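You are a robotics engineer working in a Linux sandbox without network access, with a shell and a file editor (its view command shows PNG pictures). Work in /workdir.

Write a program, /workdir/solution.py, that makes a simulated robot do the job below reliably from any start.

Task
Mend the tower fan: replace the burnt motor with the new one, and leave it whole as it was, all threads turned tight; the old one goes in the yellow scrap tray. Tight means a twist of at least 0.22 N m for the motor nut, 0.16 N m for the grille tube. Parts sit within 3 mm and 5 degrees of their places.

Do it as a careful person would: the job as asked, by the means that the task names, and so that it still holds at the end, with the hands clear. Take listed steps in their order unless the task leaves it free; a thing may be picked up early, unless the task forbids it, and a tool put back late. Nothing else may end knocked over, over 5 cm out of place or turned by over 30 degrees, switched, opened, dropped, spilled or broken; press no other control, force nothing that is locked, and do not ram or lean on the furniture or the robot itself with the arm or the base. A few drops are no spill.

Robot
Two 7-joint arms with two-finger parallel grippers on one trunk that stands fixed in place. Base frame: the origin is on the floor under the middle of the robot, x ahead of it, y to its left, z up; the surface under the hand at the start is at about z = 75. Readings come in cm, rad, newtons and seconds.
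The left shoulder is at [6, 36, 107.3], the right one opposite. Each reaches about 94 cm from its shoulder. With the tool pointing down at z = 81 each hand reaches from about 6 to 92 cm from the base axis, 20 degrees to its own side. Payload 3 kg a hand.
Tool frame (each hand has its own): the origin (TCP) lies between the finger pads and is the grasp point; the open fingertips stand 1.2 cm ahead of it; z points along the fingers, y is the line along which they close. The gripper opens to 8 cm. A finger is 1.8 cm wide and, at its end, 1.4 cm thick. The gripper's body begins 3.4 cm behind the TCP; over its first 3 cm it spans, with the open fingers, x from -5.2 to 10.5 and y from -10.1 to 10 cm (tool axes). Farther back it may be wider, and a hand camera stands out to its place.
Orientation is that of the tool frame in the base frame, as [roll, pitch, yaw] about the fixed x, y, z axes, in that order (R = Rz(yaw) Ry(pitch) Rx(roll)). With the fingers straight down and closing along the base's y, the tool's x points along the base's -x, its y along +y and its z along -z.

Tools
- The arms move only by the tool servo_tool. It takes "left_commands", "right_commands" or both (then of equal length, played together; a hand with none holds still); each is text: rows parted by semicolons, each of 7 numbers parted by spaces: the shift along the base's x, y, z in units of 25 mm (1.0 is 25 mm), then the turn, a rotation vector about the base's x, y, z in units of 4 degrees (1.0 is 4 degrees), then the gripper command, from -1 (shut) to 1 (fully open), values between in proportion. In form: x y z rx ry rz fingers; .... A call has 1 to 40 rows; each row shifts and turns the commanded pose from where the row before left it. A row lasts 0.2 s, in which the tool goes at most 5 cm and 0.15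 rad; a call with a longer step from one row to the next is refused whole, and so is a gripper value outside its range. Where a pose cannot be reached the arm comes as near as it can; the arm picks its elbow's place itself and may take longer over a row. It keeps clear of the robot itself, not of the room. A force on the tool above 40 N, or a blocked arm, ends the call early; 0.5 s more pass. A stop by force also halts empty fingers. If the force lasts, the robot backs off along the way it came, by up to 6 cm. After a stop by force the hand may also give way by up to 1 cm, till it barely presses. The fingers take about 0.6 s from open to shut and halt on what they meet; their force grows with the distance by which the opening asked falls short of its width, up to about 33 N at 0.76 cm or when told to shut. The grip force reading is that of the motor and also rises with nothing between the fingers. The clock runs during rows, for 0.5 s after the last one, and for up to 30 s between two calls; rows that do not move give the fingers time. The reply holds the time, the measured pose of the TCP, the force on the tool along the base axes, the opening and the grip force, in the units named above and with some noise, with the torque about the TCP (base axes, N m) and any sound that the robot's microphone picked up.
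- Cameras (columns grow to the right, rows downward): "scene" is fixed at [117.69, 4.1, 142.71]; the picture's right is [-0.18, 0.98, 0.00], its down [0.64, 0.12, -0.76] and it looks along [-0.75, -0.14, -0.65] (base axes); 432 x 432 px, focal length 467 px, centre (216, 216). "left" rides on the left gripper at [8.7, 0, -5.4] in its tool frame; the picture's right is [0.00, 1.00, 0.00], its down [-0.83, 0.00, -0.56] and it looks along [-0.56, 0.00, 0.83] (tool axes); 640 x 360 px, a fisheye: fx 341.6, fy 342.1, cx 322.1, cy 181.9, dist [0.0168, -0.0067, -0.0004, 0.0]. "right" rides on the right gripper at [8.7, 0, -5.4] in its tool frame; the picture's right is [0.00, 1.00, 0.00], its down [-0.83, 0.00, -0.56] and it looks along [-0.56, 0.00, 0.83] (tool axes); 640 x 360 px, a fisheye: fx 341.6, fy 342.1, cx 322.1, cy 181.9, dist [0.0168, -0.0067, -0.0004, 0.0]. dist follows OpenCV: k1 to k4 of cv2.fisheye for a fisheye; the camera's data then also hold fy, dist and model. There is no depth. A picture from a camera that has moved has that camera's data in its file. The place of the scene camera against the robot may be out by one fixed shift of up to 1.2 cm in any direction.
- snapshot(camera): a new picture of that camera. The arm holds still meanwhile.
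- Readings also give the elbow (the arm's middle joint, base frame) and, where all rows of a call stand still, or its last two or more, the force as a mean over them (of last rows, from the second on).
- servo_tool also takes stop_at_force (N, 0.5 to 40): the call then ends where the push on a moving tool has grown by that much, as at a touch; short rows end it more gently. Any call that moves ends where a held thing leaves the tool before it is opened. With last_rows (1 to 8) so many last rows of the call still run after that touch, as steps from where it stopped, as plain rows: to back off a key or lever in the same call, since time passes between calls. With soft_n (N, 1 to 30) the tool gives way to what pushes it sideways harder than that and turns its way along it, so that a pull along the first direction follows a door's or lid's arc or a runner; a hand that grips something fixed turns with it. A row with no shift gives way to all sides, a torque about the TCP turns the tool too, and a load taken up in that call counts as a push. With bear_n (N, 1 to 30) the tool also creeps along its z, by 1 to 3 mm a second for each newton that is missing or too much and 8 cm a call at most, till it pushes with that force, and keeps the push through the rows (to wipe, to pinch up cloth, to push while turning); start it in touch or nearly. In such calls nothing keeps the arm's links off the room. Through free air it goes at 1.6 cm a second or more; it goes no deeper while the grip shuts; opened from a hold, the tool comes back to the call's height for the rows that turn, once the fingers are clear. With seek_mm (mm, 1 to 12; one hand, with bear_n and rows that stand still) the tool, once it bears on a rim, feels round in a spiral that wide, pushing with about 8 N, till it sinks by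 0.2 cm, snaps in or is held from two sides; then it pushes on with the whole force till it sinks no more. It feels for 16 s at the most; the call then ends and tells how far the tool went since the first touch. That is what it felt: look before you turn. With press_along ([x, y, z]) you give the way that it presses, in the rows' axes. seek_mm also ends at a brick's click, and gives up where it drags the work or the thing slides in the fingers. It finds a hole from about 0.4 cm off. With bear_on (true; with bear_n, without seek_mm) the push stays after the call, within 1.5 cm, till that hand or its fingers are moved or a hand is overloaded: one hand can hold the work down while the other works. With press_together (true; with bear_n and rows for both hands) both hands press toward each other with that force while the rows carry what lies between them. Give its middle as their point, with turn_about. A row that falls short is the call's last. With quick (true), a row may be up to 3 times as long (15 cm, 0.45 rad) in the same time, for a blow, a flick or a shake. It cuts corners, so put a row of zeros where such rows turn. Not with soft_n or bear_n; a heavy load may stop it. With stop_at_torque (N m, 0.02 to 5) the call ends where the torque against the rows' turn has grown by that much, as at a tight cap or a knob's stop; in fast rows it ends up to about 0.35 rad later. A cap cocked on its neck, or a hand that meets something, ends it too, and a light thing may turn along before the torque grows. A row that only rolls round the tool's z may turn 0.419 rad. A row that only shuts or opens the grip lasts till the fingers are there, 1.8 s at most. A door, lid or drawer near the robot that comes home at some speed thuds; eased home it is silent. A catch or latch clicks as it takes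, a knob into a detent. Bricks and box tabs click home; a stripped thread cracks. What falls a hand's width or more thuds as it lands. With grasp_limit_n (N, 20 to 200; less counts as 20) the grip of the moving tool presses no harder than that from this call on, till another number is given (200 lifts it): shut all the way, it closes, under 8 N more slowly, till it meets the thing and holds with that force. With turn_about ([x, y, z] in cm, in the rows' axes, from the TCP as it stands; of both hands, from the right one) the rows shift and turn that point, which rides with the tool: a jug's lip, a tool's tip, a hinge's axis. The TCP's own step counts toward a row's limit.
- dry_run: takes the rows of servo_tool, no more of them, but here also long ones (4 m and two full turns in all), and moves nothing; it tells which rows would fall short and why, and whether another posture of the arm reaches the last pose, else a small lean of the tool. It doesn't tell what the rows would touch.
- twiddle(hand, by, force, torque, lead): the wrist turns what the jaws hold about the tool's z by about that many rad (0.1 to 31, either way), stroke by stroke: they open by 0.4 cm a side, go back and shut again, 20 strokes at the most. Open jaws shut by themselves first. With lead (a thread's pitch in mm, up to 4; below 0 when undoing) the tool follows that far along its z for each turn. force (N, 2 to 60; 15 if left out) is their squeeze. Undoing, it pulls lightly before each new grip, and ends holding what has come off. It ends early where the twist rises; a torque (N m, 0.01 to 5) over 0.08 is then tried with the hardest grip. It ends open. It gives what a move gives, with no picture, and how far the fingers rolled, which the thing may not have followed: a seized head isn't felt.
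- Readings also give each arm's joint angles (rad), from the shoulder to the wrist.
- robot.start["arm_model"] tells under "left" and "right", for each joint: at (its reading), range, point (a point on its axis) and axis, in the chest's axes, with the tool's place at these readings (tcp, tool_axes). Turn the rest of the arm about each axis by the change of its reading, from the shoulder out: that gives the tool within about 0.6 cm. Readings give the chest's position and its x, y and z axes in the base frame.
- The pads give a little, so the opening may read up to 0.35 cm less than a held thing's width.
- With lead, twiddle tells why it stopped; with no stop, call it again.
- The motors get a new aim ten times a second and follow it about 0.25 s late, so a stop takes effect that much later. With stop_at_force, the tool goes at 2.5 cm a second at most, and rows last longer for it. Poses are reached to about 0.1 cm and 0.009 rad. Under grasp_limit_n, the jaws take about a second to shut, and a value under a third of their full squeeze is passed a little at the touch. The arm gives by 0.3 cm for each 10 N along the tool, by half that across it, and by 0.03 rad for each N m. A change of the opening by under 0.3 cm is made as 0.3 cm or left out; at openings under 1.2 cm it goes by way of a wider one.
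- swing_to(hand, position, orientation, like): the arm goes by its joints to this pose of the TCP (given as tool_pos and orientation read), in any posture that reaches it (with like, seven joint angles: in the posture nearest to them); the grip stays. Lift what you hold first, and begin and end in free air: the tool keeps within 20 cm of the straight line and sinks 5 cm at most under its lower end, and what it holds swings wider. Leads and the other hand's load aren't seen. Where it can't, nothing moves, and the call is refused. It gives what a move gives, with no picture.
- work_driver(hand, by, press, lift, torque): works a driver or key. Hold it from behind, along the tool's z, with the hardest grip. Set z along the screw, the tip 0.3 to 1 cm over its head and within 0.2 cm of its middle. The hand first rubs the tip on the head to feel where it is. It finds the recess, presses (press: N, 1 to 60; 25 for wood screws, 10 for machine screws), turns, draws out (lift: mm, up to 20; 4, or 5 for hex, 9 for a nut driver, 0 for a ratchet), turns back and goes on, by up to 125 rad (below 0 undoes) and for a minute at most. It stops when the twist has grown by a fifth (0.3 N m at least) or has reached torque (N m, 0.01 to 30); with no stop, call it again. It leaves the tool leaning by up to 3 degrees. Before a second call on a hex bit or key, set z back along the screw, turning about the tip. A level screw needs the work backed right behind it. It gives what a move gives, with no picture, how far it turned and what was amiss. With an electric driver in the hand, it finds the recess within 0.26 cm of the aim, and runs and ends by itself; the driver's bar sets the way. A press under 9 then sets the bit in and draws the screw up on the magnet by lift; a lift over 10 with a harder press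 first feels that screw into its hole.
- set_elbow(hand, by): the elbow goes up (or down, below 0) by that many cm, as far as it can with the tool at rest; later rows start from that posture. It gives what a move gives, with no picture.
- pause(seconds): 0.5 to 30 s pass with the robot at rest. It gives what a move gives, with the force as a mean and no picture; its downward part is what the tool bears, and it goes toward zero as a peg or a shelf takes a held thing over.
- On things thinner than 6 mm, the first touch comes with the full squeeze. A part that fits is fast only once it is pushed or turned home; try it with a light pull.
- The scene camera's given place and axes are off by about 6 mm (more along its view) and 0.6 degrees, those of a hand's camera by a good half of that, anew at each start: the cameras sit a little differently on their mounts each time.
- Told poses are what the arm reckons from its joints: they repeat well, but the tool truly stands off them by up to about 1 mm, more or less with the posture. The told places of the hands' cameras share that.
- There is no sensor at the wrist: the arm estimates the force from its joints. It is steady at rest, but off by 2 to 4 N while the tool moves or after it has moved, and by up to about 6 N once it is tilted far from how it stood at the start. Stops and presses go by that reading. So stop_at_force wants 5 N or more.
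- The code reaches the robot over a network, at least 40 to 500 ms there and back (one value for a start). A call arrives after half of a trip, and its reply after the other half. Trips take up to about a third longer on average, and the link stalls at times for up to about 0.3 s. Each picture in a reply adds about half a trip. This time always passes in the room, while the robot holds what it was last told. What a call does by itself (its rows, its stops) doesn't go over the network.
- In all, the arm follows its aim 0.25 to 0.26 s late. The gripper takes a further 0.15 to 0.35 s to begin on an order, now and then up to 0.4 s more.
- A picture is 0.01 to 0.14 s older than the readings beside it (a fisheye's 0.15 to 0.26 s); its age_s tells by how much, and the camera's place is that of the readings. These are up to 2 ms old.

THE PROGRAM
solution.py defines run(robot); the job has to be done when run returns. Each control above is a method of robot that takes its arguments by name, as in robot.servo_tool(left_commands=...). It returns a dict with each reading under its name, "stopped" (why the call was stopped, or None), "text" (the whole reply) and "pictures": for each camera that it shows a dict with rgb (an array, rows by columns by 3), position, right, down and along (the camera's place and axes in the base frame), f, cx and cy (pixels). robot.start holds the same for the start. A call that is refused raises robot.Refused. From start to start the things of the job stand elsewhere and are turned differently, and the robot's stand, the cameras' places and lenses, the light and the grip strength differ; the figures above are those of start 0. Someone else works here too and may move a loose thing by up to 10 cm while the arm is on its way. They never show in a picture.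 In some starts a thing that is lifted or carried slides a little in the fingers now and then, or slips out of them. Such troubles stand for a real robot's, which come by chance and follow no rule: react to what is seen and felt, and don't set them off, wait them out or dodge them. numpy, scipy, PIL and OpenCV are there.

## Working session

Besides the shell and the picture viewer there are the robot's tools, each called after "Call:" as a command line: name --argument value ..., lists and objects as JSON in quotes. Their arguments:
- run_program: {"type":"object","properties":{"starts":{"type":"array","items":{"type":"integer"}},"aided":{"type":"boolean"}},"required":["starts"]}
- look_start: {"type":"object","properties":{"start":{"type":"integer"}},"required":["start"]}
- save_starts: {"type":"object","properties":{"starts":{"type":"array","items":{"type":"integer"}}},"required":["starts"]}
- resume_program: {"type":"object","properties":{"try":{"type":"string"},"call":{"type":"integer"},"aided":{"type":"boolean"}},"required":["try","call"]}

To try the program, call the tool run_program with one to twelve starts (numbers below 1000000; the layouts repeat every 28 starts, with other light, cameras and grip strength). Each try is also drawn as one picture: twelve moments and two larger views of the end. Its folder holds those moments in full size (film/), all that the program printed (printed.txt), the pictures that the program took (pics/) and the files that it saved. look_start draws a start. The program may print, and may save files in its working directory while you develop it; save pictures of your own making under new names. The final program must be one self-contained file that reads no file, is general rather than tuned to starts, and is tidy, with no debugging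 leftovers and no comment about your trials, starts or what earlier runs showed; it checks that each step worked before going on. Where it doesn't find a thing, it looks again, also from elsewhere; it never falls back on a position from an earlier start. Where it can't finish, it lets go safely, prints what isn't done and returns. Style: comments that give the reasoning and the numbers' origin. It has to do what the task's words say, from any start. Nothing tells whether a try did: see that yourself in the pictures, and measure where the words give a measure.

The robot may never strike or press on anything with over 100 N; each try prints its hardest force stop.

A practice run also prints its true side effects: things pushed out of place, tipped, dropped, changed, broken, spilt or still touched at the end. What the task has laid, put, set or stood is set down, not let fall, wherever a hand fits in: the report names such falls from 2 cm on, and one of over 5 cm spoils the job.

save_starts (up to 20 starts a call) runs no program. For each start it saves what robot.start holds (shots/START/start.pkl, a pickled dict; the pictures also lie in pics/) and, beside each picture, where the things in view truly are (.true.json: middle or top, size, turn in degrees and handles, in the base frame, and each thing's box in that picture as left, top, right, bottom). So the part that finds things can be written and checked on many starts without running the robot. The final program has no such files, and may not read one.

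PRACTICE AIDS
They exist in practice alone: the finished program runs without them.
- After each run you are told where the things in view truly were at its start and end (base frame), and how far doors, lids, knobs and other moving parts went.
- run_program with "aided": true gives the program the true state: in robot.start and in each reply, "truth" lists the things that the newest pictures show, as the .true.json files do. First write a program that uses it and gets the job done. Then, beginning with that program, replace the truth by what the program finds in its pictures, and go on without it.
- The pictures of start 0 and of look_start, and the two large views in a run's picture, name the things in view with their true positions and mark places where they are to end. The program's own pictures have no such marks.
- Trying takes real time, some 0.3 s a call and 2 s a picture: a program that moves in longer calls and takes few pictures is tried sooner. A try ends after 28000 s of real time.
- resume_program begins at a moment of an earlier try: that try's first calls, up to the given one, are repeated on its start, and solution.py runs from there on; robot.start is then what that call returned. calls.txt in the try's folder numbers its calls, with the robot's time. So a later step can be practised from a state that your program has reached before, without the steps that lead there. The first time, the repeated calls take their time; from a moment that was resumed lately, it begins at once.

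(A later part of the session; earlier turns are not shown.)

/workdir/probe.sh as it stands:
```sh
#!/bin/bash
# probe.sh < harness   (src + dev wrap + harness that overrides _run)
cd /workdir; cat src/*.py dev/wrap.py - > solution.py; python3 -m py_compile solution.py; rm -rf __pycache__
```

```bash
cd /workdir; cat src/50_look.py
```

```text
# ---------------------------------------------------------------- looking

IN_FAN = (0.04, 0.04, 0.5, 0, 0, 0)         # slack of a part on the fan's axis
IN_HAND = (0.15, 0.03, 0.2, 0, 1, 0)        # and of one between the pads, in tool axes
CLEAR = 1.6                                 # what is carried keeps this far from other things
LOOKOUT = TABLE + 31                        # the height for looking around: over the leaflet, which is 26.5 high


class Bench:
    """The two arms, of which one at a time is out over the table, and what they have seen."""

    def __init__(self, robot):
        self.robot, self.room = robot, Room()
        self.arms = [Arm(robot, side) for side in ("left", "right")]
        self.arm = None                             # the arm that is out
        self.held = self.hold = None                # the part in its fingers, and its pose in the tool frame
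        self.slid = 0.0                             # how far that part may have slid down since it was gripped

    def nearer_arm(self, point):
        return min(self.arms, key=lambda arm: apart(arm.shoulder, point))

    def use(self, arm):
        """Draw the other arm back toward its shoulder, out of this one's way."""
        if arm is not self.arm:
            self.arm = next(other for other in self.arms if other is not arm)
            self.withdraw()
            self.arm = arm

    def withdraw(self):
        rest = self.arm.shoulder * [1, 0.83, 1] + [36, 0, 7]
        self.travel(Tool(rest, self.arm.heading(rest)))

    def held_pose(self, tool):
        return Pose(tool.pos + tool.rot @ self.hold.foot - self.slid * UP, tool.rot @ self.hold.axis)

    def way_is_clear(self, start, end):
        """Whether the hand and what it holds pass all things, and the leaflet, on the straight way."""
        count = int(max(apart(start.pos, end.pos) / 1.5, abs(start.yaw - end.yaw) / 8, abs(start.lean - end.lean) / 8))
        inside = []
        for share in np.linspace(0, 1, count + 2):
            tool = self.arm.between(start, end, share)
            centres, radii = arm_balls(self.arm, tool, self.arm.opening)
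            if self.held:
                rings = [ring_points(r * self.held.radius, z * self.held.height, circle(14))
                         for r, z in [(0, 0), (0.5, 0), (1, 0), (1, 0.33), (1, 0.67), (1, 1)]]
                centres = np.vstack([centres, self.held_pose(tool).place(np.vstack(rings))])
                radii = np.append(radii, np.zeros(len(centres) - len(radii)))
            if min(self.room.gaps(centres, radii).min(), centres[:, 2].min() - TABLE) < CLEAR - 0.2:
                return False
            inside.append(self.room.elbow_room(centres[radii == 0]))
        return min(inside) > min(inside[0], inside[-1], 0) - 1.5

    def cruise_height(self, here, goal):
        """The lowest height at which the way from here to the goal is clear."""
        here, goal = self.arm.unwound(here), self.arm.unwound(goal)
        height = max(here.pos[2], goal.pos[2])
        while height < LOOKOUT and not self.way_is_clear(here.at_height(height), goal.at_height(height)):
            height += 1
        return height

    def travel(self, goal):
        """Up, across and down to the goal."""
        arm, height = self.arm, self.cruise_height(self.arm.tool, goal)
        corners = [arm.drawn_in(end.at_height(max(min(height, LOOKOUT + 1), end.pos[2]))) for end in (arm.tool, goal)]
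        arm.go(*[corner for corner, end in zip(corners, (arm.tool, goal)) if corner.pos[2] > end.pos[2] + 0.2], goal,
               step=2.5 if self.held else 4)

    def hiding(self, *without):
        """The things that may hide a part from the camera."""
        things = self.room.things(*without)
        if self.held and self.held not in without:
            things[self.held] = self.held_pose(self.arm.tool)
        return things

    def look(self):
        """A new picture; what it shows of the table and of things that were moved is taken in."""
        view, room = self.arm.view(self.robot.snapshot(camera=self.arm.side)), self.room
        if room.tray is None or room.tray.is_gone(view, self.hiding()):
            room.tray = search_tray(view) or room.tray
        for part, pose in list(room.loose.items()):
            if (room.place_of(part) == "table" and not pose.fallen and view.shows(pose.at(part.height / 2))
                    and colour_score(view, room.shape(part), pose.foot[None], UP, self.hiding(part), "table")[0] < 0.2):
                self.pick_out(view, part, pose.foot, 12)
        room.take_in(view)
        return view

    def pick_out(self, view, part, around, radius, ways=(STANDING,)):
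        """Search a picture for a part that is on the table in one of these ways; tells whether it is there."""
        others, centre = self.hiding(part), np.append(around[:2], TABLE)
        seen = best_sighting(search(view, self.room.shape(part), centre, radius, others, "table", way) for way in ways)
        if not seen or seen.score < 0.4 or any(apart(seen.pose.foot, pose.foot) < 0.7 * other.radius
                                                for other, pose in others.items() if pose.foot[2] < TABLE + 1):
            return False
        self.room.put(part, seen.pose)
        return True

    def sight_in_fan(self, view, part):
        """The part on the fan's axis, at its seat or somewhat over it; None if it is not there."""
        room = self.room
        seat = room.loose[BASE].foot + part.seat * UP
        return best_sighting(measure(view, part, Pose(seat + lift * UP), self.hiding(part), IN_FAN, miss=0.25)
                             for lift in np.arange(0, 3.1 if part is NUT else 1.6, 0.5))

    def sight(self, view, part):
        """Measure the part near where it is thought to be; its pose, or None if it is not there."""
        room = self.room
        if part in room.stack:
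            seen = self.sight(view, BASE) and self.sight_in_fan(view, part)
            return seen and seen.pose
        pose, ground = room.loose[part], "yellow" if room.place_of(part) == "tray" else "table"
        seen = search(view, room.shape(part), part.lowest(pose), 1.5, self.hiding(part), ground,
                      LYING if pose.fallen else STANDING)
        if seen:
            room.loose[part] = seen.pose
        return seen and seen.pose

    def lookouts(self, around):
        """Pictures of this place from several sides, and then of the table round it."""
        ring = around + ring_points(22, 0, circle(6))
        for point in [around, *ring[self.room.margin("table", ring) > 5]]:
            for back, roll in [(10, 0), (4, 90), (4, -90)][:3 if point is around else 1]:
                pos = np.append(point[:2], LOOKOUT) - back * self.arm.outward(point)
                self.travel(self.arm.drawn_in(Tool(pos, self.arm.heading(point) + roll)))
                yield self.look()

    def find(self, part, around):
        """Search for a part that is not where it was thought to be."""
        room, ways = self.room, (STANDING,) if part is BASE else (STANDING, LYING)
        for view in self.lookouts(around):
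            if part is not BASE and BASE in room.loose and not self.sight(view, BASE):
                self.pick_out(view, BASE, room.loose[BASE].foot, 15)
            if room.fits_on_top(part) and self.sight_in_fan(view, part):
                return room.put(part)
            if self.pick_out(view, part, around, 45, ways):
                return None
            seen = room.tray and best_sighting(search(view, part, room.tray.centre + TRAY_FLOOR * UP, 7,
                                                      self.hiding(part), "yellow", way) for way in ways)
            if seen:
                return room.put(part, seen.pose)
        raise Unfinished(f"the {part.name} is nowhere to be seen")

    def confirm(self, part):
        """Look at the part from here and give its pose; if it is not there, find it and begin again."""
        room = self.room
        if part in room.stack and self.arm.tool.lean < -5:
            self.arm.go(stood_back(self.arm.tool), step=2)
        view = self.look()
        pose = self.sight(view, part)
        if pose is None:
            missing = BASE if part in room.stack and not self.sight(view, BASE) else part
            self.find(missing, room.pose(missing).foot)
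            raise Mishap(f"the {missing.name} was not where it was expected")
        return pose

    def find_tray(self, around):
        for view in self.lookouts(around):
            tray = search_tray(view)
            if tray:
                self.room.tray = tray
                return
        raise Unfinished("the scrap tray is nowhere to be seen")

    def calibrate(self, part):
        """Find how the camera sits on the hand, from pictures of one part taken from four sides."""
        arm, room = self.arm, self.room
        shape, views, feet = room.shape(part), [], []
        for roll, height in [(135, 15), (45, 7), (-45, 15), (-135, 7)]:
            foot = room.loose[part].foot
            self.travel(arm.drawn_in(Tool(foot + (shape.height + height) * UP, arm.middle_yaw(foot) + roll)))
            views.append(self.look())
            if not self.pick_out(views[-1], part, room.loose[part].foot, 4):
                self.find(part, foot)
                raise Mishap(f"the {part.name} was not where it was expected")
            feet.append(room.loose[part].foot)
        # A shifted camera sees the part off its place by that shift, which turns with the hand.
        terms = np.vstack([np.hstack([np.eye(2), -view.tool_rot[:2, :2]]) for view in views])
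        x, y, *shift = np.linalg.lstsq(terms, np.ravel([foot[:2] for foot in feet]), rcond=None)[0]
        error, foot, others = np.append(shift, np.zeros(4)), np.array([x, y, TABLE]), room.things(part)

        def scene(change):
            pose, items = Pose(foot + [*change[6:8], 0]), []
            for view in views:
                view.remount(error + change[:6])
                items.append((view, shape, pose, others))
                if part is BASE and TUBE in room.stack:
                    items.append((view, TUBE, Pose(pose.foot + [*change[8:], TUBE.seat]), {**others, BASE: pose}))
            return items

        # The slack is the error that the robot's description gives for a camera's place and axes.
        change = fit_edges(scene, [0.3] * 3 + [0.3] * 3 + [0.5, 0.5, 0.05, 0.05], 9)
        if min(EdgeMatch(*item, 2).support for item in scene(change) if item[1] is shape) < 0.6:
            raise Mishap(f"the pictures of the {part.name} do not agree")
        arm.mount_error, arm.calibrated = error + change[:6], True
        room.loose[part] = Pose(foot + [*change[6:8], 0])

    def sight_slide(self, view):
        """How far the held part has slid down in the fingers: 0 unless the picture clearly tells otherwise."""
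        part, rot = self.held, view.tool_rot
        foot, axis = view.tool_pos + rot @ self.hold.foot, rot @ self.hold.axis
        kept, *slid = (measure(view, part, Pose(foot - slide * UP, axis), {}, IN_HAND, rot, view.tool_pos, miss=0.3)
                       for slide in np.arange(0, part.slide_room, 0.4))
        best = best_sighting(slid)
        return foot[2] - best.pose.foot[2] if best and best.score > kept.score + 0.15 else 0.0
```

```bash
cd /workdir; sed -n 1,330p src/60_job.py
```

```text
# ---------------------------------------------------------------- the job

LEANS = (0, -12, -22, 30, 40)               # a lean lengthens the reach; beyond -22 the camera nears the table
RIGHTING_LEAN = 50                          # a part gripped lying so stands at -40; both just clear the table
ATTEMPTS = 8
EMPTY = 0.15                                # shut fingers that read less than this hold not even a pin
THREAD_START = 0.6                          # a part that lies on its thread is this far over its seat
# Past a thread's last turn the pads and the seat give 10 to 30 degrees before the twist is there.  Pressed
# down with 18 N the base then slips on the table at about 0.5 N m, which keeps the threads from harm.
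WIND_UP = 45


def upward(lean):
    """The way up, in the frame of a tool with this lean."""
    return np.array([np.sin(np.radians(lean)), 0, -np.cos(np.radians(lean))])


def nominal_hold(part, lean):
    """An upright part's pose in the tool frame.  A leaning hand grips higher, as its fingers' corners dip."""
    axis = upward(lean)
    return Pose(-(part.grip + 0.9 * abs(axis[0])) * axis, axis)


def grip_across(part, pose, height, lean=0, turn=0):
    """The tool pose for gripping a lying part at this height of its axis; the fingertips clear the ground."""
    pos = pose.at(height)
    return Tool(np.append(pos[:2], max(pos[2], part.lowest(pose)[2] + 1.65)), pose.heading + turn, lean)


def righting_grip(part, pose):
    return grip_across(part, pose, min(part.grip, part.body_height - 0.35), RIGHTING_LEAN)


def aimed(tool, hold, pose):
    """The tool pose, shifted (and for a lying part turned) so that it holds the part at this pose so."""
    if pose.fallen:
        tool = replace(tool, yaw=tool.yaw + pose.heading - Pose(pose.foot, tool.rot @ hold.axis).heading)
    return replace(tool, pos=pose.foot - tool.rot @ hold.foot)


def stances(part, hold):
    """The ways to put down a part that is held so, the best first; each is told as an upright part's hold.

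    A part held crosswise is laid down.  If standing it up takes more lean than the camera has room for,
    it is let go on its edge, at under 0.6 of the angle at which it would tip over.
    """
    lean = np.degrees(np.arctan2(hold.axis[0], -hold.axis[2]))
    spare = 0.6 * np.degrees(np.arctan2(part.radius, part.height / 2)) if lean < -25 else 1
    for up in map(upward, [0] if abs(lean) > 75 else lean + np.arange(0, spare, 4)):
        yield Pose(hold.at(part.height / 2) - part.half_height(hold.axis @ up) * up, up)


class Job(Bench):
    def __init__(self, robot):
        super().__init__(robot)
        self.fitter = None                          # the arm that works on the fan
        self.screwed = {NUT, TUBE}                  # the parts that are on their threads
        self.taken_from = None                      # where the held part stood

    def attempt(self, step, *args):
        """Do a step, and begin it again after a mishap."""
        mishap = None
        for _ in range(ATTEMPTS):
            try:
                if mishap:
                    self.recover()
                if isinstance(mishap, Cramped):
                    self.make_room(mishap.part)
                return step(*args)
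            except Mishap as error:
                mishap = error
                print("again:", mishap)
        raise Unfinished(str(mishap))

    def survey(self):
        """Find the fan, the new motor and the tray, and calibrate the camera of the arm nearer the fan."""
        room = self.room
        middle = np.append(np.mean([arm.pos[:2] for arm in self.arms], axis=0), TABLE) + [12, 0, 0]
        for view in [arm.view(self.robot.start) for arm in self.arms]:
            room.tray = room.tray or search_tray(view)
            for part in (BASE, NEW_MOTOR):
                if part not in room.loose:
                    self.pick_out(view, part, middle, 50)
            room.take_in(view)
        self.attempt(self.use, self.nearer_arm(room.loose[BASE].foot if BASE in room.loose else middle))
        if BASE not in room.loose:
            self.attempt(self.find, BASE, middle)
        self.attempt(self.calibrate, BASE)
        self.fitter = self.arm
        if NEW_MOTOR not in room.loose:
            self.attempt(self.find, NEW_MOTOR, middle)
        if room.tray is None:
            self.attempt(self.find_tray, middle)

    # ---- choosing poses

    def cramp(self, arm, part, *tools):
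        """How badly these poses suit the hand at the part: for lack of room and of reach."""
        return sum(self.room.crowding(arm, tool, part) + max(1.5 - arm.spare_reach(tool), 0) for tool in tools)

    def best_tool(self, arm, part, hold, *feet):
        """The least cramped yaw for holding the part at all of these feet: its cost and the first pose."""
        best = np.inf, None
        for roll in range(-135, 136, 15):
            tools = [tool_for(hold, foot, arm.middle_yaw(feet[0]) + roll) for foot in feet]
            cost = abs(roll + ROLL_MIDDLE[arm.side]) / 150
            if self.held:
                # Turning a leaning hand swings the whole forearm round.
                cost += abs(tools[0].lean * (tools[0].yaw - arm.tool.yaw)) / 2000
                if self.held_pose(tools[0]).fallen and part is not OLD_MOTOR:
                    tools.append(righting_grip(part, self.held_pose(tools[0])))
            best = min(best, (cost + self.cramp(arm, part, *tools), tools[0]), key=lambda choice: choice[0])
        return best

    def shaft_way(self, part):
        """The part's foot in the fan, and where it is lifted clear of what stays there."""
        foot = self.room.loose[BASE].foot
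        return foot + part.seat * UP, np.append(foot[:2], self.room.top(part) + CLEAR)

    def landing(self, arm, part, hold, place):
        """The best pose for putting the part, held so, in the "fan", in the "tray" or on the "table"."""
        room = self.room
        if place == "fan":
            # Only the tube has to be lifted so high that it may take a lean to reach.
            suits = arm is self.fitter and abs(hold.axis[0]) < (0.4 if part is TUBE else 0.1)
            return self.best_tool(arm, part, hold, *self.shaft_way(part)) if suits else (np.inf, None)
        if place == "tray":
            options = sorted(((0.2 * np.linalg.norm(local), room.tray.place(local))
                              for local in grid(np.linspace(-3.5, 3.5, 5), [-1.5, 0, 1.5], [TRAY_FLOOR])),
                             key=lambda option: option[0])
        else:
            # The arm that takes it on must reach it with the fingers straight down.
            taker = self.nearer_arm(room.tray.centre) if part is OLD_MOTOR else self.fitter
            start = self.held_pose(arm.tool).foot if self.held else room.pose(part).foot
            size = max(part.radius, part.height / 2 * (abs(hold.axis[0]) > 0.96))
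            options = [(cost, spot) for cost, spot in room.spots(part, start, size)
                       if all(40 < apart(spot, a.shoulder) < 76 for a in (arm, taker))]
        best = np.inf, None
        for stance in stances(part, hold):
            for extra, foot in options[:40]:
                if extra < best[0]:
                    cost, tool = self.best_tool(arm, part, stance, foot)
                    best = min(best, (extra + cost, tool), key=lambda choice: choice[0])
            if best[1]:
                break
        return best

    def grips(self, arm, part):
        """The ways for this arm to grip the part: cost, tool pose and hold."""
        pose, in_fan = self.room.pose(part), part in self.room.stack
        if pose.fallen:
            # The burnt motor may stay lying.  For the others a grip from above only serves to lay them better.
            options = [(10 * (part is not OLD_MOTOR) + 10 * abs(share - 0.6),
                        grip_across(part, pose, share * part.body_height, turn=turn))
                       for share in (0.6, 0.35, 0.9, 0.1) for turn in (0, 180)]
            for cost, tool in [(0, righting_grip(part, pose))] + options:
                hold = Pose((pose.foot - tool.pos) @ tool.rot, pose.axis @ tool.rot)
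                yield cost + self.cramp(arm, part, tool), tool, hold
            return
        for lean in LEANS[:3 if part is TUBE else 1 if in_fan else None]:
            hold = nominal_hold(part, lean)
            yield *self.best_tool(arm, part, hold, *(self.shaft_way(part) if in_fan else [pose.foot])), hold

    def plan(self, part, place):
        """Arm, gripping pose and hold for taking the part there, or for taking it to a nearer spot first."""
        in_fan, choices = part in self.room.stack, []
        for arm in [self.fitter] if in_fan else self.arms:
            for cost, tool, hold in self.grips(arm, part):
                cost += (abs(tool.lean) / 12 if tool else 0) + 2 * (arm is not self.arm)
                if cost < min([c[0] for c in choices] + [np.inf]):
                    onward = 0 if place == "table" else self.landing(arm, part, hold, place)[0]
                    detour = 8 if in_fan else 1000
                    choices += [(cost + onward, arm, tool, hold, place), (cost + detour, arm, tool, hold, "table")]
        if not choices:
            raise Cramped(part)
        return min(choices, key=lambda choice: choice[0])[1:]

    def hover(self, part, tool):
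        """The pose over the gripping pose from which the fingers clear the part."""
        pose = self.room.pose(part)
        top = self.room.top() if part in self.room.stack else part.lowest(pose)[2] + 2 * part.half_height(pose.axis[2])
        return self.arm.drawn_in(tool.at_height(top + 1.5 + CLEAR))

    # ---- gripping and letting go

    def straddle(self, part, tool, hold):
        """Go over the part, measure it and put the open fingers round it; gives its pose."""
        arm = self.arm
        arm.set_opening(self.room.opening_for(arm, tool, part))
        above = self.hover(part, tool)
        if self.room.pose(part).fallen:
            # Only an upright hand's camera sees an end of a lying part, which tells its top from its foot.
            above = arm.drawn_in(replace(above, lean=0))
            above = arm.drawn_in(above.at_height(self.cruise_height(above, above)))
        self.travel(above)
        pose = self.confirm(part)
        planned, tool = tool, aimed(tool, hold, pose)
        if apart(planned.pos, tool.pos) > 1 or np.cos(np.radians(planned.yaw - tool.yaw)) < 0.95:
            raise Mishap(f"the {part.name} has been moved")
        if pose.fallen:
            self.travel(self.hover(part, tool))
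        arm.go(self.hover(part, tool))
        arm.shift(tool.pos - arm.pos, stop_at_force=8)
        if np.linalg.norm(arm.pos - tool.pos) > 0.35:
            raise Mishap(f"the hand did not get down round the {part.name}")
        return pose

    def close_on(self, part):
        self.arm.set_opening(0)
        if abs(self.arm.opening - part.width) > 0.3:
            raise Mishap(f"the fingers closed to {self.arm.opening:.1f} cm, not on the {part.name}")

    def cap_is_off(self):
        return self.fitter.sounds[-1:] == ["pop"]

    def press_cap(self):
        """Press the gripped cap home on the tube; it snaps in at about 10 N."""
        self.arm.play([], 12, bear_n=20)
        self.arm.sounds.clear()

    def take(self, part, tool, hold):
        """Grip the part and lift it a little."""
        arm, room = self.arm, self.room
        pose = self.straddle(part, tool, hold)
        self.close_on(part)
        if part is TUBE and self.cap_is_off():
            self.press_cap()
        from_fan = part in room.stack
        room.remove(part)
        # The pads centre the part between them; along them it stays where it was seen.
        self.held, self.taken_from = part, pose.foot
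        self.hold = Pose((pose.foot - arm.pos) @ arm.rot * [1, 0, 1], unit(pose.axis @ arm.rot * [1, 0, 1]))
        if arm.shift(CLEAR * UP, 0.3, stop_at_force=15):
            raise Mishap(f"the {part.name} is stuck")
        view = self.look()
        if from_fan and part.pitch and (self.cap_is_off() or self.base_is_lifted(view)):
            self.screwed.add(part)
            raise Mishap(f"the {part.name} is still on its thread")
        self.check_hold(view)

    def base_is_lifted(self, view):
        foot, shape = self.room.loose[BASE].foot, self.room.shape(BASE)
        seen = best_sighting(measure(view, shape, Pose(foot + lift * UP), self.hiding(BASE), (0.3, 0.3, 0.3, 0, 0, 0))
                             for lift in (0, CLEAR))
        return seen is not None and seen.pose.foot[2] > TABLE + CLEAR / 2

    def check_hold(self, view):
        """Make sure that the held part has not slid in the fingers by more than a fit may err."""
        part = self.held
        if part is TUBE and self.cap_is_off():
            raise Mishap("the cap came off the tube")
        slide = part.slide_room if self.arm.opening < part.width - 0.5 else self.sight_slide(view)
        if slide > self.slid + 0.45:
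            self.slid = slide
            raise Mishap(f"the {part.name} slid in the fingers")

    def carry(self, tool):
        """Take the held part to this pose, with a look at it after a long climb."""
        arm, height = self.arm, self.cruise_height(self.arm.tool, tool)
        if height > arm.pos[2] + 3:
            arm.go(arm.drawn_in(arm.tool.at_height(height)), step=1.5)
            self.check_hold(self.look())
        self.travel(tool)

    def rise_from(self, part):
        arm = self.arm
        arm.set_opening(self.room.opening_for(arm, arm.tool, part))
        if self.hover(part, arm.tool).pos[2] > arm.pos[2]:
            arm.go(self.hover(part, arm.tool), step=1.5)

    def let_go(self, ground=None):
        """Open the fingers and rise from the held part, which rests on this ground or else is in the fan."""
        part, pose = self.held, self.held_pose(self.arm.tool)
        self.held, self.slid = None, 0.0
        if ground is None:
            self.room.put(part)
        else:
            axis = unit(pose.axis * [1, 1, 0]) if pose.fallen else UP
            self.room.put(part, Pose(part.foot_over(np.append(part.lowest(pose)[:2], ground), axis), axis))
        self.rise_from(part)

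    def touch_down(self, ground):
        """Lower the held part until it rests; gives how far over this ground it seems to be then."""
        arm = self.arm
        level = arm.pos[2] - (self.held.lowest(self.held_pose(arm.tool))[2] - ground)
        if arm.pos[2] > level + 0.7:
            arm.lower_to(level + 0.7)
        arm.lower_to(level - self.slid - 0.7, 0.12, 5)
        return arm.pos[2] - level

    def set_down(self, place):
        """Put the held part down in the "tray" or on the "table"."""
        arm, room, part = self.arm, self.room, self.held
        for again in (True, True, False):
            tool = self.landing(arm, part, self.hold, place)[1]
            if tool is None:
                raise Mishap(f"there is no room for the {part.name} in the {place}")
            self.carry(tool.raised(self.slid + CLEAR + (TRAY_HEIGHT - TRAY_FLOOR) * (place == "tray")))
            tray, view = room.tray, self.look()
            self.check_hold(view)
            if place == "table" or not tray.is_gone(view, self.hiding()):
                break
            if again and room.tray is tray:
                self.find_tray(tray.centre)
        ground = TABLE + TRAY_FLOOR * (place == "tray")
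        early = self.touch_down(ground)
        if early > 1.4:
            # No thing here is lower than that.  Either one is in the way, or the part has slid unseen.
            room.bar(arm.pos)
            self.slid += early
            raise Mishap(f"the {part.name} met something too early")
        self.let_go(ground)

    def insert(self):
        """Put the held part in its place on the fan; a threaded part stays where its thread begins."""
        arm, room, part = self.arm, self.room, self.held
        tool = self.landing(arm, part, self.hold, "fan")[1]
        if tool is None:
            raise Mishap(f"the hand has no room to put the {part.name} in")
        top = room.top()
        self.carry(stood_back(tool.raised(top + CLEAR - TABLE - part.seat)))
        view = self.look()
        self.check_hold(view)
        base = self.sight(view, BASE)
        if base is None or apart(base.foot, self.held_pose(tool).foot) > 1.5:
            raise Mishap("the base is not where it was expected")

        def way_to(height):
            return np.append(base.foot[:2], height) - arm.pos - arm.rot @ self.hold.foot
```

```bash
cd /workdir; sed -n 330,660p src/60_job.py; cat dev/wrap.py; cat inj.sh; cat dev/ed.py
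```

```text
        rest = TABLE + part.seat + THREAD_START * bool(part.pitch)
        arm.go(replace(arm.tool, pos=arm.pos + way_to(top + CLEAR)), step=1.5)
        # Each stage aims anew, which takes out what the arm has drifted in the one before.
        for height, step in [(top + 0.4, 0.3), (rest + 2, 0.5), (rest + 1.9, 0.2)]:
            if way_to(height)[2] < 0 and arm.shift(way_to(height), step, stop_at_force=6):
                break
        arm.shift(way_to(rest - 0.4), 0.15, stop_at_force=6)
        for options in ({"bear_n": 7}, {"bear_n": 9, "seek_mm": 3}):
            if way_to(rest)[2] < -0.4:
                arm.play([], 8, press_along=[0, 0, -1], **options)
        if way_to(rest)[2] < -0.4:
            arm.shift((top + CLEAR - self.held_pose(arm.tool).foot[2]) * UP)
            raise Mishap(f"the {part.name} does not go in")
        self.let_go()

    def put_under_hand(self):
        """Lower the held part where it is, on the fan or on the table, and let go of it."""
        part, foot = self.held, self.held_pose(self.arm.tool).foot
        on_fan = apart(foot, self.room.loose[BASE].foot) < 1.5
        if self.arm.opening > EMPTY:
            self.touch_down(TABLE + (part.seat + THREAD_START * bool(part.pitch)) * on_fan)
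            if part is TUBE and self.cap_is_off():
                self.press_cap()
        self.let_go(None if on_fan else TABLE)

    def recover(self):
        """After a mishap: put down what is still held, and free the hand."""
        arm, room, part = self.arm, self.room, self.held
        if part is None:
            arm.set_opening(max(arm.asked_opening, arm.opening + PLAY))
            if arm.pos[2] < LOOKOUT - 8:
                arm.go(arm.drawn_in(arm.tool.raised(7)), step=1.5)
            return
        arm.set_opening(0)
        foot = self.held_pose(arm.tool).foot
        if arm.opening <= EMPTY:
            self.put_under_hand()
            try:
                self.find(part, foot)
            except Unfinished:
                if not room.fits_on_top(part) or part.height > 6:
                    raise
                self.centre_on_fan(part)
                self.find(part, foot)
        elif (foot[2] < room.top() + 0.5 if apart(foot, room.loose[BASE].foot) < 1.5 else
              apart(foot, self.taken_from) < 0.5) or part is TUBE and self.cap_is_off():
            self.put_under_hand()
        else:
            self.set_down("table")

    def centre_on_fan(self, part):
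        """Squeeze from two sides over the fan: a small part that is perched there askew then drops into place."""
        room, arm = self.room, self.fitter
        room.put(part)
        self.use(arm)
        centre = room.pose(part).at(part.grip + 1.2)            # the fingertips pass over what it is perched on
        first, last = self.free_yaws(part, centre, 8)
        arm.set_opening(8)
        self.travel(arm.drawn_in(Tool(centre + 6 * UP, first)))
        arm.shift(centre - arm.pos, 0.3, stop_at_force=6)
        for yaw in (first, min(first + 90, last), first):
            arm.spin(yaw - arm.tool.yaw, 12, stop_at_force=8)
            arm.set_opening(part.width - 0.2)
            arm.set_opening(8)
        arm.go(arm.drawn_in(Tool(centre + 6 * UP, first)), step=1.5)

    def drag_out(self, part):
        """Pinch a small lying part end to end and drag it 4 cm into the open; tells whether there was room for that."""
        room, pose = self.room, self.room.pose(part)
        middle, choices = part.lowest(pose) + 1.6 * UP, []
        for arm, turn, way in product(self.arms, (-90, 90), ring_points(4, 0, circle(12))):
            tools = [Tool(middle + share * way, pose.heading + turn) for share in (0, 0.5, 1)]
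            gaps = [min(room.gaps(tool.pos[None], 0, part).min(), room.margin("table", tool.pos), 6) for tool in tools]
            cost = sum(room.crowding(arm, tool, part, part.height) for tool in tools) - 10 * sum(gaps)
            choices.append((cost + 20 * (arm is not self.arm), arm, tools[0], way))
        cost, arm, tool, way = min(choices, key=lambda choice: choice[0])
        if cost == np.inf:
            return False
        self.use(arm)
        opening = room.opening_for(arm, tool, part, part.height)
        arm.set_opening(opening)
        self.travel(self.hover(part, tool))
        seen = self.confirm(part)
        if apart(part.lowest(seen), middle) > 1 or abs(seen.axis @ pose.axis) < 0.9:
            raise Mishap(f"the {part.name} has been moved")
        if not arm.shift(part.lowest(seen) + 1.6 * UP - arm.pos, 0.3, stop_at_force=6):
            arm.set_opening(part.height - 0.4)
            start = arm.pos
            arm.shift(way, 0.3, stop_at_force=8)
            room.put(part, Pose(seen.foot + (arm.pos - start) * [1, 1, 0], seen.axis))
            arm.set_opening(opening)
        arm.go(self.hover(part, arm.tool), step=1.5)
        self.confirm(part)
        return True

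    def make_room(self, part):
        """Drag a part that no hand gets at into the open, or else move its nearest neighbour away."""
        room, pose = self.room, self.room.pose(part)
        if pose.fallen and part.height < 6 and self.drag_out(part):
            return
        # Tall things are in the way of the hand's body, which is 8 cm wider than the fingers.
        gaps = {other: apart(place.foot, pose.foot) - other.radius - 8 * (other.height > 6)
                for other, place in room.loose.items() if other not in (part, BASE) and room.place_of(other) == "table"}
        if min(gaps.values(), default=np.inf) > 8:
            raise Unfinished(f"no hand gets at the {part.name}")
        neighbour = min(gaps, key=gaps.get)
        room.bar(room.pose(neighbour).foot)
        self.hop(neighbour, "table")

    # ---- threads

    def free_yaws(self, part, centre, opening):
        """The widest range of yaws through which the hand can turn round this point on the fan's axis."""
        yaws = self.fitter.middle_yaw(centre) + np.arange(-120, 141, 10)
        balls = (arm_balls(self.fitter, Tool(centre, yaw), opening) for yaw in yaws)
        free = np.array([self.room.gaps(*b, BASE).min() > 0.7 for b in balls] + [False])
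        runs = [(start, start + np.argmin(free[start:]) - 1) for start in np.flatnonzero(free)]
        first, last = yaws[list(max(runs + [(0, 0)], key=lambda run: run[1] - run[0]))]
        if last - first < WIND_UP + 15:
            raise Cramped(part)
        return first, last

    def reach_for_thread(self, part):
        """Put the open fingers round the part; gives its height over its seat and the yaws to turn between."""
        room, arm = self.room, self.fitter
        self.use(arm)
        first, last = self.free_yaws(part, room.pose(part).at(part.turning_grip), part.width + PLAY)
        tool = Tool(room.pose(part).at(part.grip), np.clip(arm.tool.yaw, first, last))
        pose = self.straddle(part, tool, nominal_hold(part, 0))
        return pose.foot[2] - TABLE - part.seat, first, last

    def regrip(self, part, yaw, height):
        """Open, turn the wrist to this yaw and close again: this far over the part's seat, or at a touch."""
        arm = self.arm
        arm.set_opening(part.width + PLAY)
        arm.sag += 0.5                              # a palm that rubs on the cap would turn the tube along
        arm.spin(yaw - arm.tool.yaw, 22)
        arm.shift(self.room.loose[BASE].foot + (part.seat + height) * UP - arm.pos, 0.2, stop_at_force=6)
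        self.close_on(part)

    def unscrew(self, part):
        """Turn the part off its thread, with over half a turn to spare, and leave it lying on the thread."""
        arm = self.fitter
        lift, first, last = self.reach_for_thread(part)
        total = 360 * (part.turns * np.clip(1 - lift / THREAD_START, 0.15, 1) + 0.55)
        count = int(np.ceil(total / (last - first)))
        for stroke in range(count):
            self.regrip(part, last - total / count, part.turning_grip + np.clip(lift, 0, THREAD_START))
            if stroke == 0:
                # Press before the first turn, or the base would turn instead.
                arm.play([], 6, bear_n=18)
            if arm.spin(last - arm.tool.yaw, 18 if stroke else 12, bear_n=10 if stroke else 18):
                raise Mishap(f"the hand was stopped in unscrewing the {part.name}")
            lift += part.pitch * total / count / 360
        self.rise_from(part)
        if self.confirm(part).foot[2] < TABLE + part.seat + THREAD_START - 0.2:
            raise Mishap(f"the {part.name} has not come up its thread")
        self.screwed.discard(part)

    def twist(self):
        """The torque against a clockwise turn."""
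        return self.arm.reading("ft_torque")[2]

    def run_down(self, part, angle, first, last):
        """Turn the part in by this angle, so that the wrist can go on; gives the twists read on the way."""
        arm, twists = self.arm, []
        count = int(np.ceil((angle + WIND_UP) / (last - first)))
        marks = np.minimum(np.linspace(0, angle + WIND_UP, count + 1), angle)
        for done, stroke in zip(marks, np.diff(marks)):
            self.regrip(part, last, part.turning_grip + part.pitch * (angle - done) / 360)
            arm.play([], 4, bear_n=14)
            twists.append(self.twist())
            if arm.spin(-stroke, 12, 3, bear_n=14):
                raise Mishap(f"the hand was stopped in screwing on the {part.name}")
            twists.append(self.twist())
        return twists[:-1]

    def wind_up(self, part, offset):
        """Turn on in small steps; tells whether the twist has grown to what the part needs.

        Single readings scatter by 0.1 N m, so it takes a mean that is well over the mark.  A stop by
        torque is of no use here: it ends the push, and the wound-up pads then spin the base.
        """
        twists = [self.twist() - offset]
        for _ in range(WIND_UP // 5):
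            self.arm.spin(-5, 4, 3, bear_n=18)
            twists.append(self.twist() - offset)
            if len(twists) >= 3 and np.mean(twists[-3:]) > part.twist + 0.12:
                return True
        return np.mean(twists[-6:]) > part.twist + 0.04

    def tighten(self, part):
        """Turn the part down its thread until it is tight."""
        self.bring(part, "fan")
        lift, first, last = self.reach_for_thread(part)
        # Of a part that has been turned before, only its height tells how far it has to go (to 0.1 cm).
        angle = 360 * (max(lift - 0.1, 0) / part.pitch if part in self.screwed else part.turns)
        self.screwed.add(part)
        free_twists = self.run_down(part, angle, first, last)
        for _ in range(5):
            if self.wind_up(part, np.mean(free_twists)):
                break
            free_twists += self.run_down(part, 0, first, last)
        else:
            raise Mishap(f"the {part.name} does not get tight")
        if part is TUBE:
            self.regrip(part, self.arm.tool.yaw, part.grip)
            self.press_cap()
        self.rise_from(part)
        if self.confirm(part).foot[2] > TABLE + part.seat + 0.25:
            self.hop(part, "table")
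            raise Mishap(f"the {part.name} went tight short of its seat")

    # ---- whole steps

    def hop(self, part, place):
        if part in self.screwed:
            self.unscrew(part)
        arm, tool, hold, place = self.plan(part, place)
        self.use(arm)
        if not arm.calibrated and not self.room.pose(part).fallen:
            self.calibrate(part)
            tool = aimed(tool, hold, self.room.pose(part))
        self.take(part, tool, hold)
        if place == "fan":
            self.insert()
        else:
            self.set_down(place)

    def bring(self, part, place):
        """Bring the part to the "table", the "tray" or the "fan", and see that it is there."""
        room = self.room
        for hops_left in range(4, -1, -1):
            if room.place_of(part) == place and not (place == "table" and room.pose(part).fallen):
                break
            if not hops_left:
                raise Mishap(f"the {part.name} did not get to the {place}")
            self.hop(part, place)
        if apart(self.arm.pos, room.pose(part).foot) > 4 or self.arm.tool.lean < -25:
            arm, tool = self.plan(part, "table")[:2]
            self.use(arm)
            self.travel(self.hover(part, tool))
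        pose = self.confirm(part)
        if place == "fan" and pose.foot[2] > TABLE + part.seat + THREAD_START * bool(part.pitch) + 0.3:
            self.hop(part, "table")
            raise Mishap(f"the {part.name} did not sit home")

    def working_spot(self):
        """The nearest place for the fan at which the hand gets over it and can turn beside the leaflet."""
        room, arm, foot = self.room, self.fitter, self.room.loose[BASE].foot
        highest = (room.top() + 1.5 + CLEAR - TABLE) * UP

        def suits(spot, spare, margin):
            return arm.spare_reach(Tool(spot + highest, 0)) > spare and room.margin("air", spot) > margin

        if suits(foot, 0.4, 7.5):
            return None
        for spot in sorted(disc_points(foot, 18, 1), key=lambda spot: apart(spot, foot)):
            way = np.linspace(foot, spot, 8)[1:] + 1.5 * UP
            if (suits(spot, 2, 9) and room.margin("table", spot) > BASE.radius + 2
                    and room.gaps(way, BASE.radius, BASE).min() > 0.7):
                return spot
        raise Unfinished("the fan cannot be brought within reach")

    def carry_fan(self, spot):
        """Carry the whole fan by its cap to this spot, just over the table and without turning it."""
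        arm, room = self.arm, self.room
        feet = [foot + TUBE.seat * UP for foot in (room.loose[BASE].foot, spot)]
        choices = []
        for lean in (0, -12, -22):
            hold = nominal_hold(TUBE, lean)
            cost, tool = self.best_tool(arm, TUBE, hold, *feet)
            choices.append((cost + abs(lean) / 4, tool, hold))
        cost, tool, hold = min(choices, key=lambda choice: choice[0])
        if tool is None:
            raise Unfinished("the fan is out of reach")
        self.straddle(TUBE, tool, hold)
        self.close_on(TUBE)
        tool, way = arm.tool, spot - room.loose[BASE].foot
        arm.shift(0.7 * UP, 0.15)
        if not self.cap_is_off():
            arm.shift(way, 0.4, stop_at_force=12)
        arm.lower_to(tool.pos[2] - 0.1, 0.12, 10)
        self.press_cap()
        room.loose[BASE] = Pose(room.loose[BASE].foot + (arm.pos - tool.pos) * [1, 1, 0])
        self.rise_from(TUBE)
        if apart(self.confirm(TUBE).foot, spot) > 1.2:
            raise Mishap("the fan did not come along")

    def steps(self):
        """The steps of the job, each with what it does."""
        yield "finding the fan, the new motor and the tray", self.survey
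        home, spot = self.room.loose[BASE].foot, self.working_spot()
        if spot is not None:
            yield "bringing the fan within reach", lambda: self.attempt(self.carry_fan, spot)
        for part in (TUBE, DRUM, NUT, SLEEVE):
            yield f"taking off the {part.name}", lambda: self.attempt(self.bring, part, "table")
        yield "putting the burnt motor in the tray", lambda: self.attempt(self.bring, OLD_MOTOR, "tray")
        for part in (NEW_MOTOR, SLEEVE, NUT, DRUM, TUBE):
            yield f"fitting the {part.name}", lambda: (self.attempt(self.tighten, part) if part.pitch else
                                                       self.attempt(self.bring, part, "fan"))
        if spot is not None:
            yield "putting the fan back in its place", lambda: self.attempt(self.carry_fan, home)

    def leave(self):
        """Put down what is still held, if need be right where it is, and draw the hand back."""
        if self.held or self.arm.asked_opening == 0:
            with suppress(Unfinished):
                self.attempt(self.recover)
        if self.held:
            self.put_under_hand()
        self.attempt(self.withdraw)


def run(robot):
    job, doing = Job(robot), "starting"
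    try:
        for doing, step in job.steps():
            print(doing)
            step()
        print("The fan is mended.")
    except (Unfinished, robot.Refused) as error:
        print(f"Not done: {doing}, and all that follows it ({error}).")
    try:
        job.leave()
    except (Mishap, Unfinished, robot.Refused) as error:
        print(f"The hand could not be drawn back ({error}).")


# ================= development logging (not part of the final program)
import pickle as _pk, time as _tm, traceback as _tb
np.set_printoptions(precision=2, suppress=True, linewidth=220)
_N={'tower fan base':(BASE,2),'new motor':(NEW_MOTOR,2.4),'burnt motor':(OLD_MOTOR,2.4),'motor sleeve':(SLEEVE,.78),'motor nut':(NUT,1.6),'blower drum':(DRUM,5.15),'grille tube':(TUBE,6.6)}
_print=print; _LOG=open('log.txt','w'); _SPY=[None]
def print(*a):
    _print(*a,file=_LOG,flush=True); t=' '.join(map(str,a))
    if not t.startswith(('   ','finding','taking','putting the b','fitting')): _print('[%s]'%(_SPY[0] and _SPY[0].n),t)
class _Spy:
    def __init__(s,r): s.r=r; s.start=r.start; s.Refused=r.Refused; s.truth={}; s.n=0; s.pics=0; s.note(r.start)
    def note(s,r):
        s.now={t['name']:t for t in r.get('truth') or []}; s.truth.update(s.now)
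    def servo_tool(s,**k):
        t0=_tm.time(); r=s.r.servo_tool(**k); t0=_tm.time()-t0; s.n+=1; h='left' if 'left_commands' in k else 'right'
        rows=np.array([[float(v) for v in x.split()] for x in k[h+'_commands'].split(';')])
        R=Rotation.from_euler('xyz',r[h+'_orientation']).as_matrix()
        tail=[l.replace('the force on the tool changed by as much as was asked','FORCE').split('; the commanded')[0][:150]+(' heard'+l.split('heard')[1] if 'heard' in l[150:] else '') for l in r['text'].split('\n') if not l.startswith(('left_','right_','chest','time','stops so','head pan')) and 'joints allow' not in l]
        print('   #%d %.0fs(%.0f) %s n%d d%s t%.0f -> %s y%.1f l%.1f F%s T%s w%.2f'%(s.n,r['time'],t0,h[0],len(rows),rows[:,:3].sum(0)*2.5,rows[:,5].sum()*4,np.array(r[h+'_tool_pos']),np.degrees(np.arctan2(-R[0,1],R[1,1])),np.degrees(np.arcsin(R[2,0])),np.array(r[h+'_ft_force']),np.array(r[h+'_ft_torque']),r[h+'_grip_width']),*['%s=%s'%(a,b) for a,b in k.items() if 'comm' not in a],'|'.join(tail))
        return r
    def snapshot(s,**k):
        r=s.r.snapshot(**k); s.n+=1; s.pics+=1; s.note(r); s.last=r; return r
    def __getattr__(s,n): return getattr(s.r,n)
def _err(spy,part,pose):
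    for n,t in spy.now.items():
        if n in _N and _N[n][0].name==part.name: return 'err%s tilt%s yaw%s'%(pose.at(_N[n][1])-t['centre'],t.get('tilt'),t['yaw'])
    return ''
_look=Bench.look
def _l(self):
    before={p:q.foot for p,q in self.room.loose.items()}; tray=self.room.tray
    v=_look(self); spy=self.robot
    d=dict(pic={**v.pic,'rgb':cv2.imencode('.png',v.pic['rgb'])[1]},opening=self.arm.opening,white=self.arm.white,err=self.arm.mount_error,truth=list(spy.now.values()),held=self.held and (self.held.name,self.hold.foot,self.hold.axis),stack=[p.name for p in self.room.stack],loose={p.name:(q.foot,q.axis) for p,q in self.room.loose.items()})
    _pk.dump(d,open('v%03d.pkl'%spy.n,'wb')); print('   #%d look'%spy.n,*['NOTICED %s %s->%s'%(p.name,before[p],q.foot) for p,q in self.room.loose.items() if p in before and apart(before[p],q.foot)>1.5],'TRAY %s'%self.room.tray.centre if self.room.tray is not tray else ''); return v
Bench.look=_l
_bs=best_sighting; _lastS=[None]
def best_sighting(ss):
    ss=[s for s in ss if s]; _lastS[0]=max(ss,key=lambda s:s.score,default=None); return _bs(ss)
_ms=measure; _lastM=[None]
def measure(*a,**k): _lastM[0]=_ms(*a,**k); return _lastM[0]
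def _q(s): return 'e%.2f c%.2f'%(s.edges,s.colours) if s else 'nothing'
_sight=Bench.sight
def _s(self,view,part):
    p=_sight(self,view,part); print('      sight',part.name,p and p.foot,_q(_lastS[0]),_err(self.robot,part,p) if p else 'FAILED'); return p
Bench.sight=_s
_sh=Bench.sight_slide
def _h(self,view):
    _lastS[0]=None; p=_sh(self,view); w=lambda h:Pose(view.tool_pos+view.tool_rot@h.foot,view.tool_rot@h.axis)
    print('      held',self.held.name,'slide %.2f'%p,'best other',_q(_lastS[0]),'nominal',_err(self.robot,self.held,w(self.hold))); return p
Bench.sight_slide=_h
_cal=Bench.calibrate
def _c(self,part):
    _cal(self,part); print('      calibrated',self.arm.side,self.arm.mount_error,_err(self.robot,part,self.room.loose[part]))
Bench.calibrate=_c
_run=run
def run(robot):
    t0=_tm.time(); spy=_SPY[0]=_Spy(robot)
    try: _run(spy)
    except Exception: print(_tb.format_exc())
    print('REAL %.0f s, cpu %.0f s, calls %d, pics %d'%(_tm.time()-t0,_tm.process_time(),spy.n,spy.pics))
#!/bin/bash
cd /workdir; ( cat dev/inject.py; echo "BASES=$(cat dev/bases.txt)"; cat ) | ./probe.sh
def sub(f,a,b):
    import glob
    f=glob.glob('/workdir/src/%s*.py'%f)[0] if len(f)==2 else f
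    s=open(f).read(); assert s.count(a)==1,(f,s.count(a),a); open(f,'w').write(s.replace(a,b))
```

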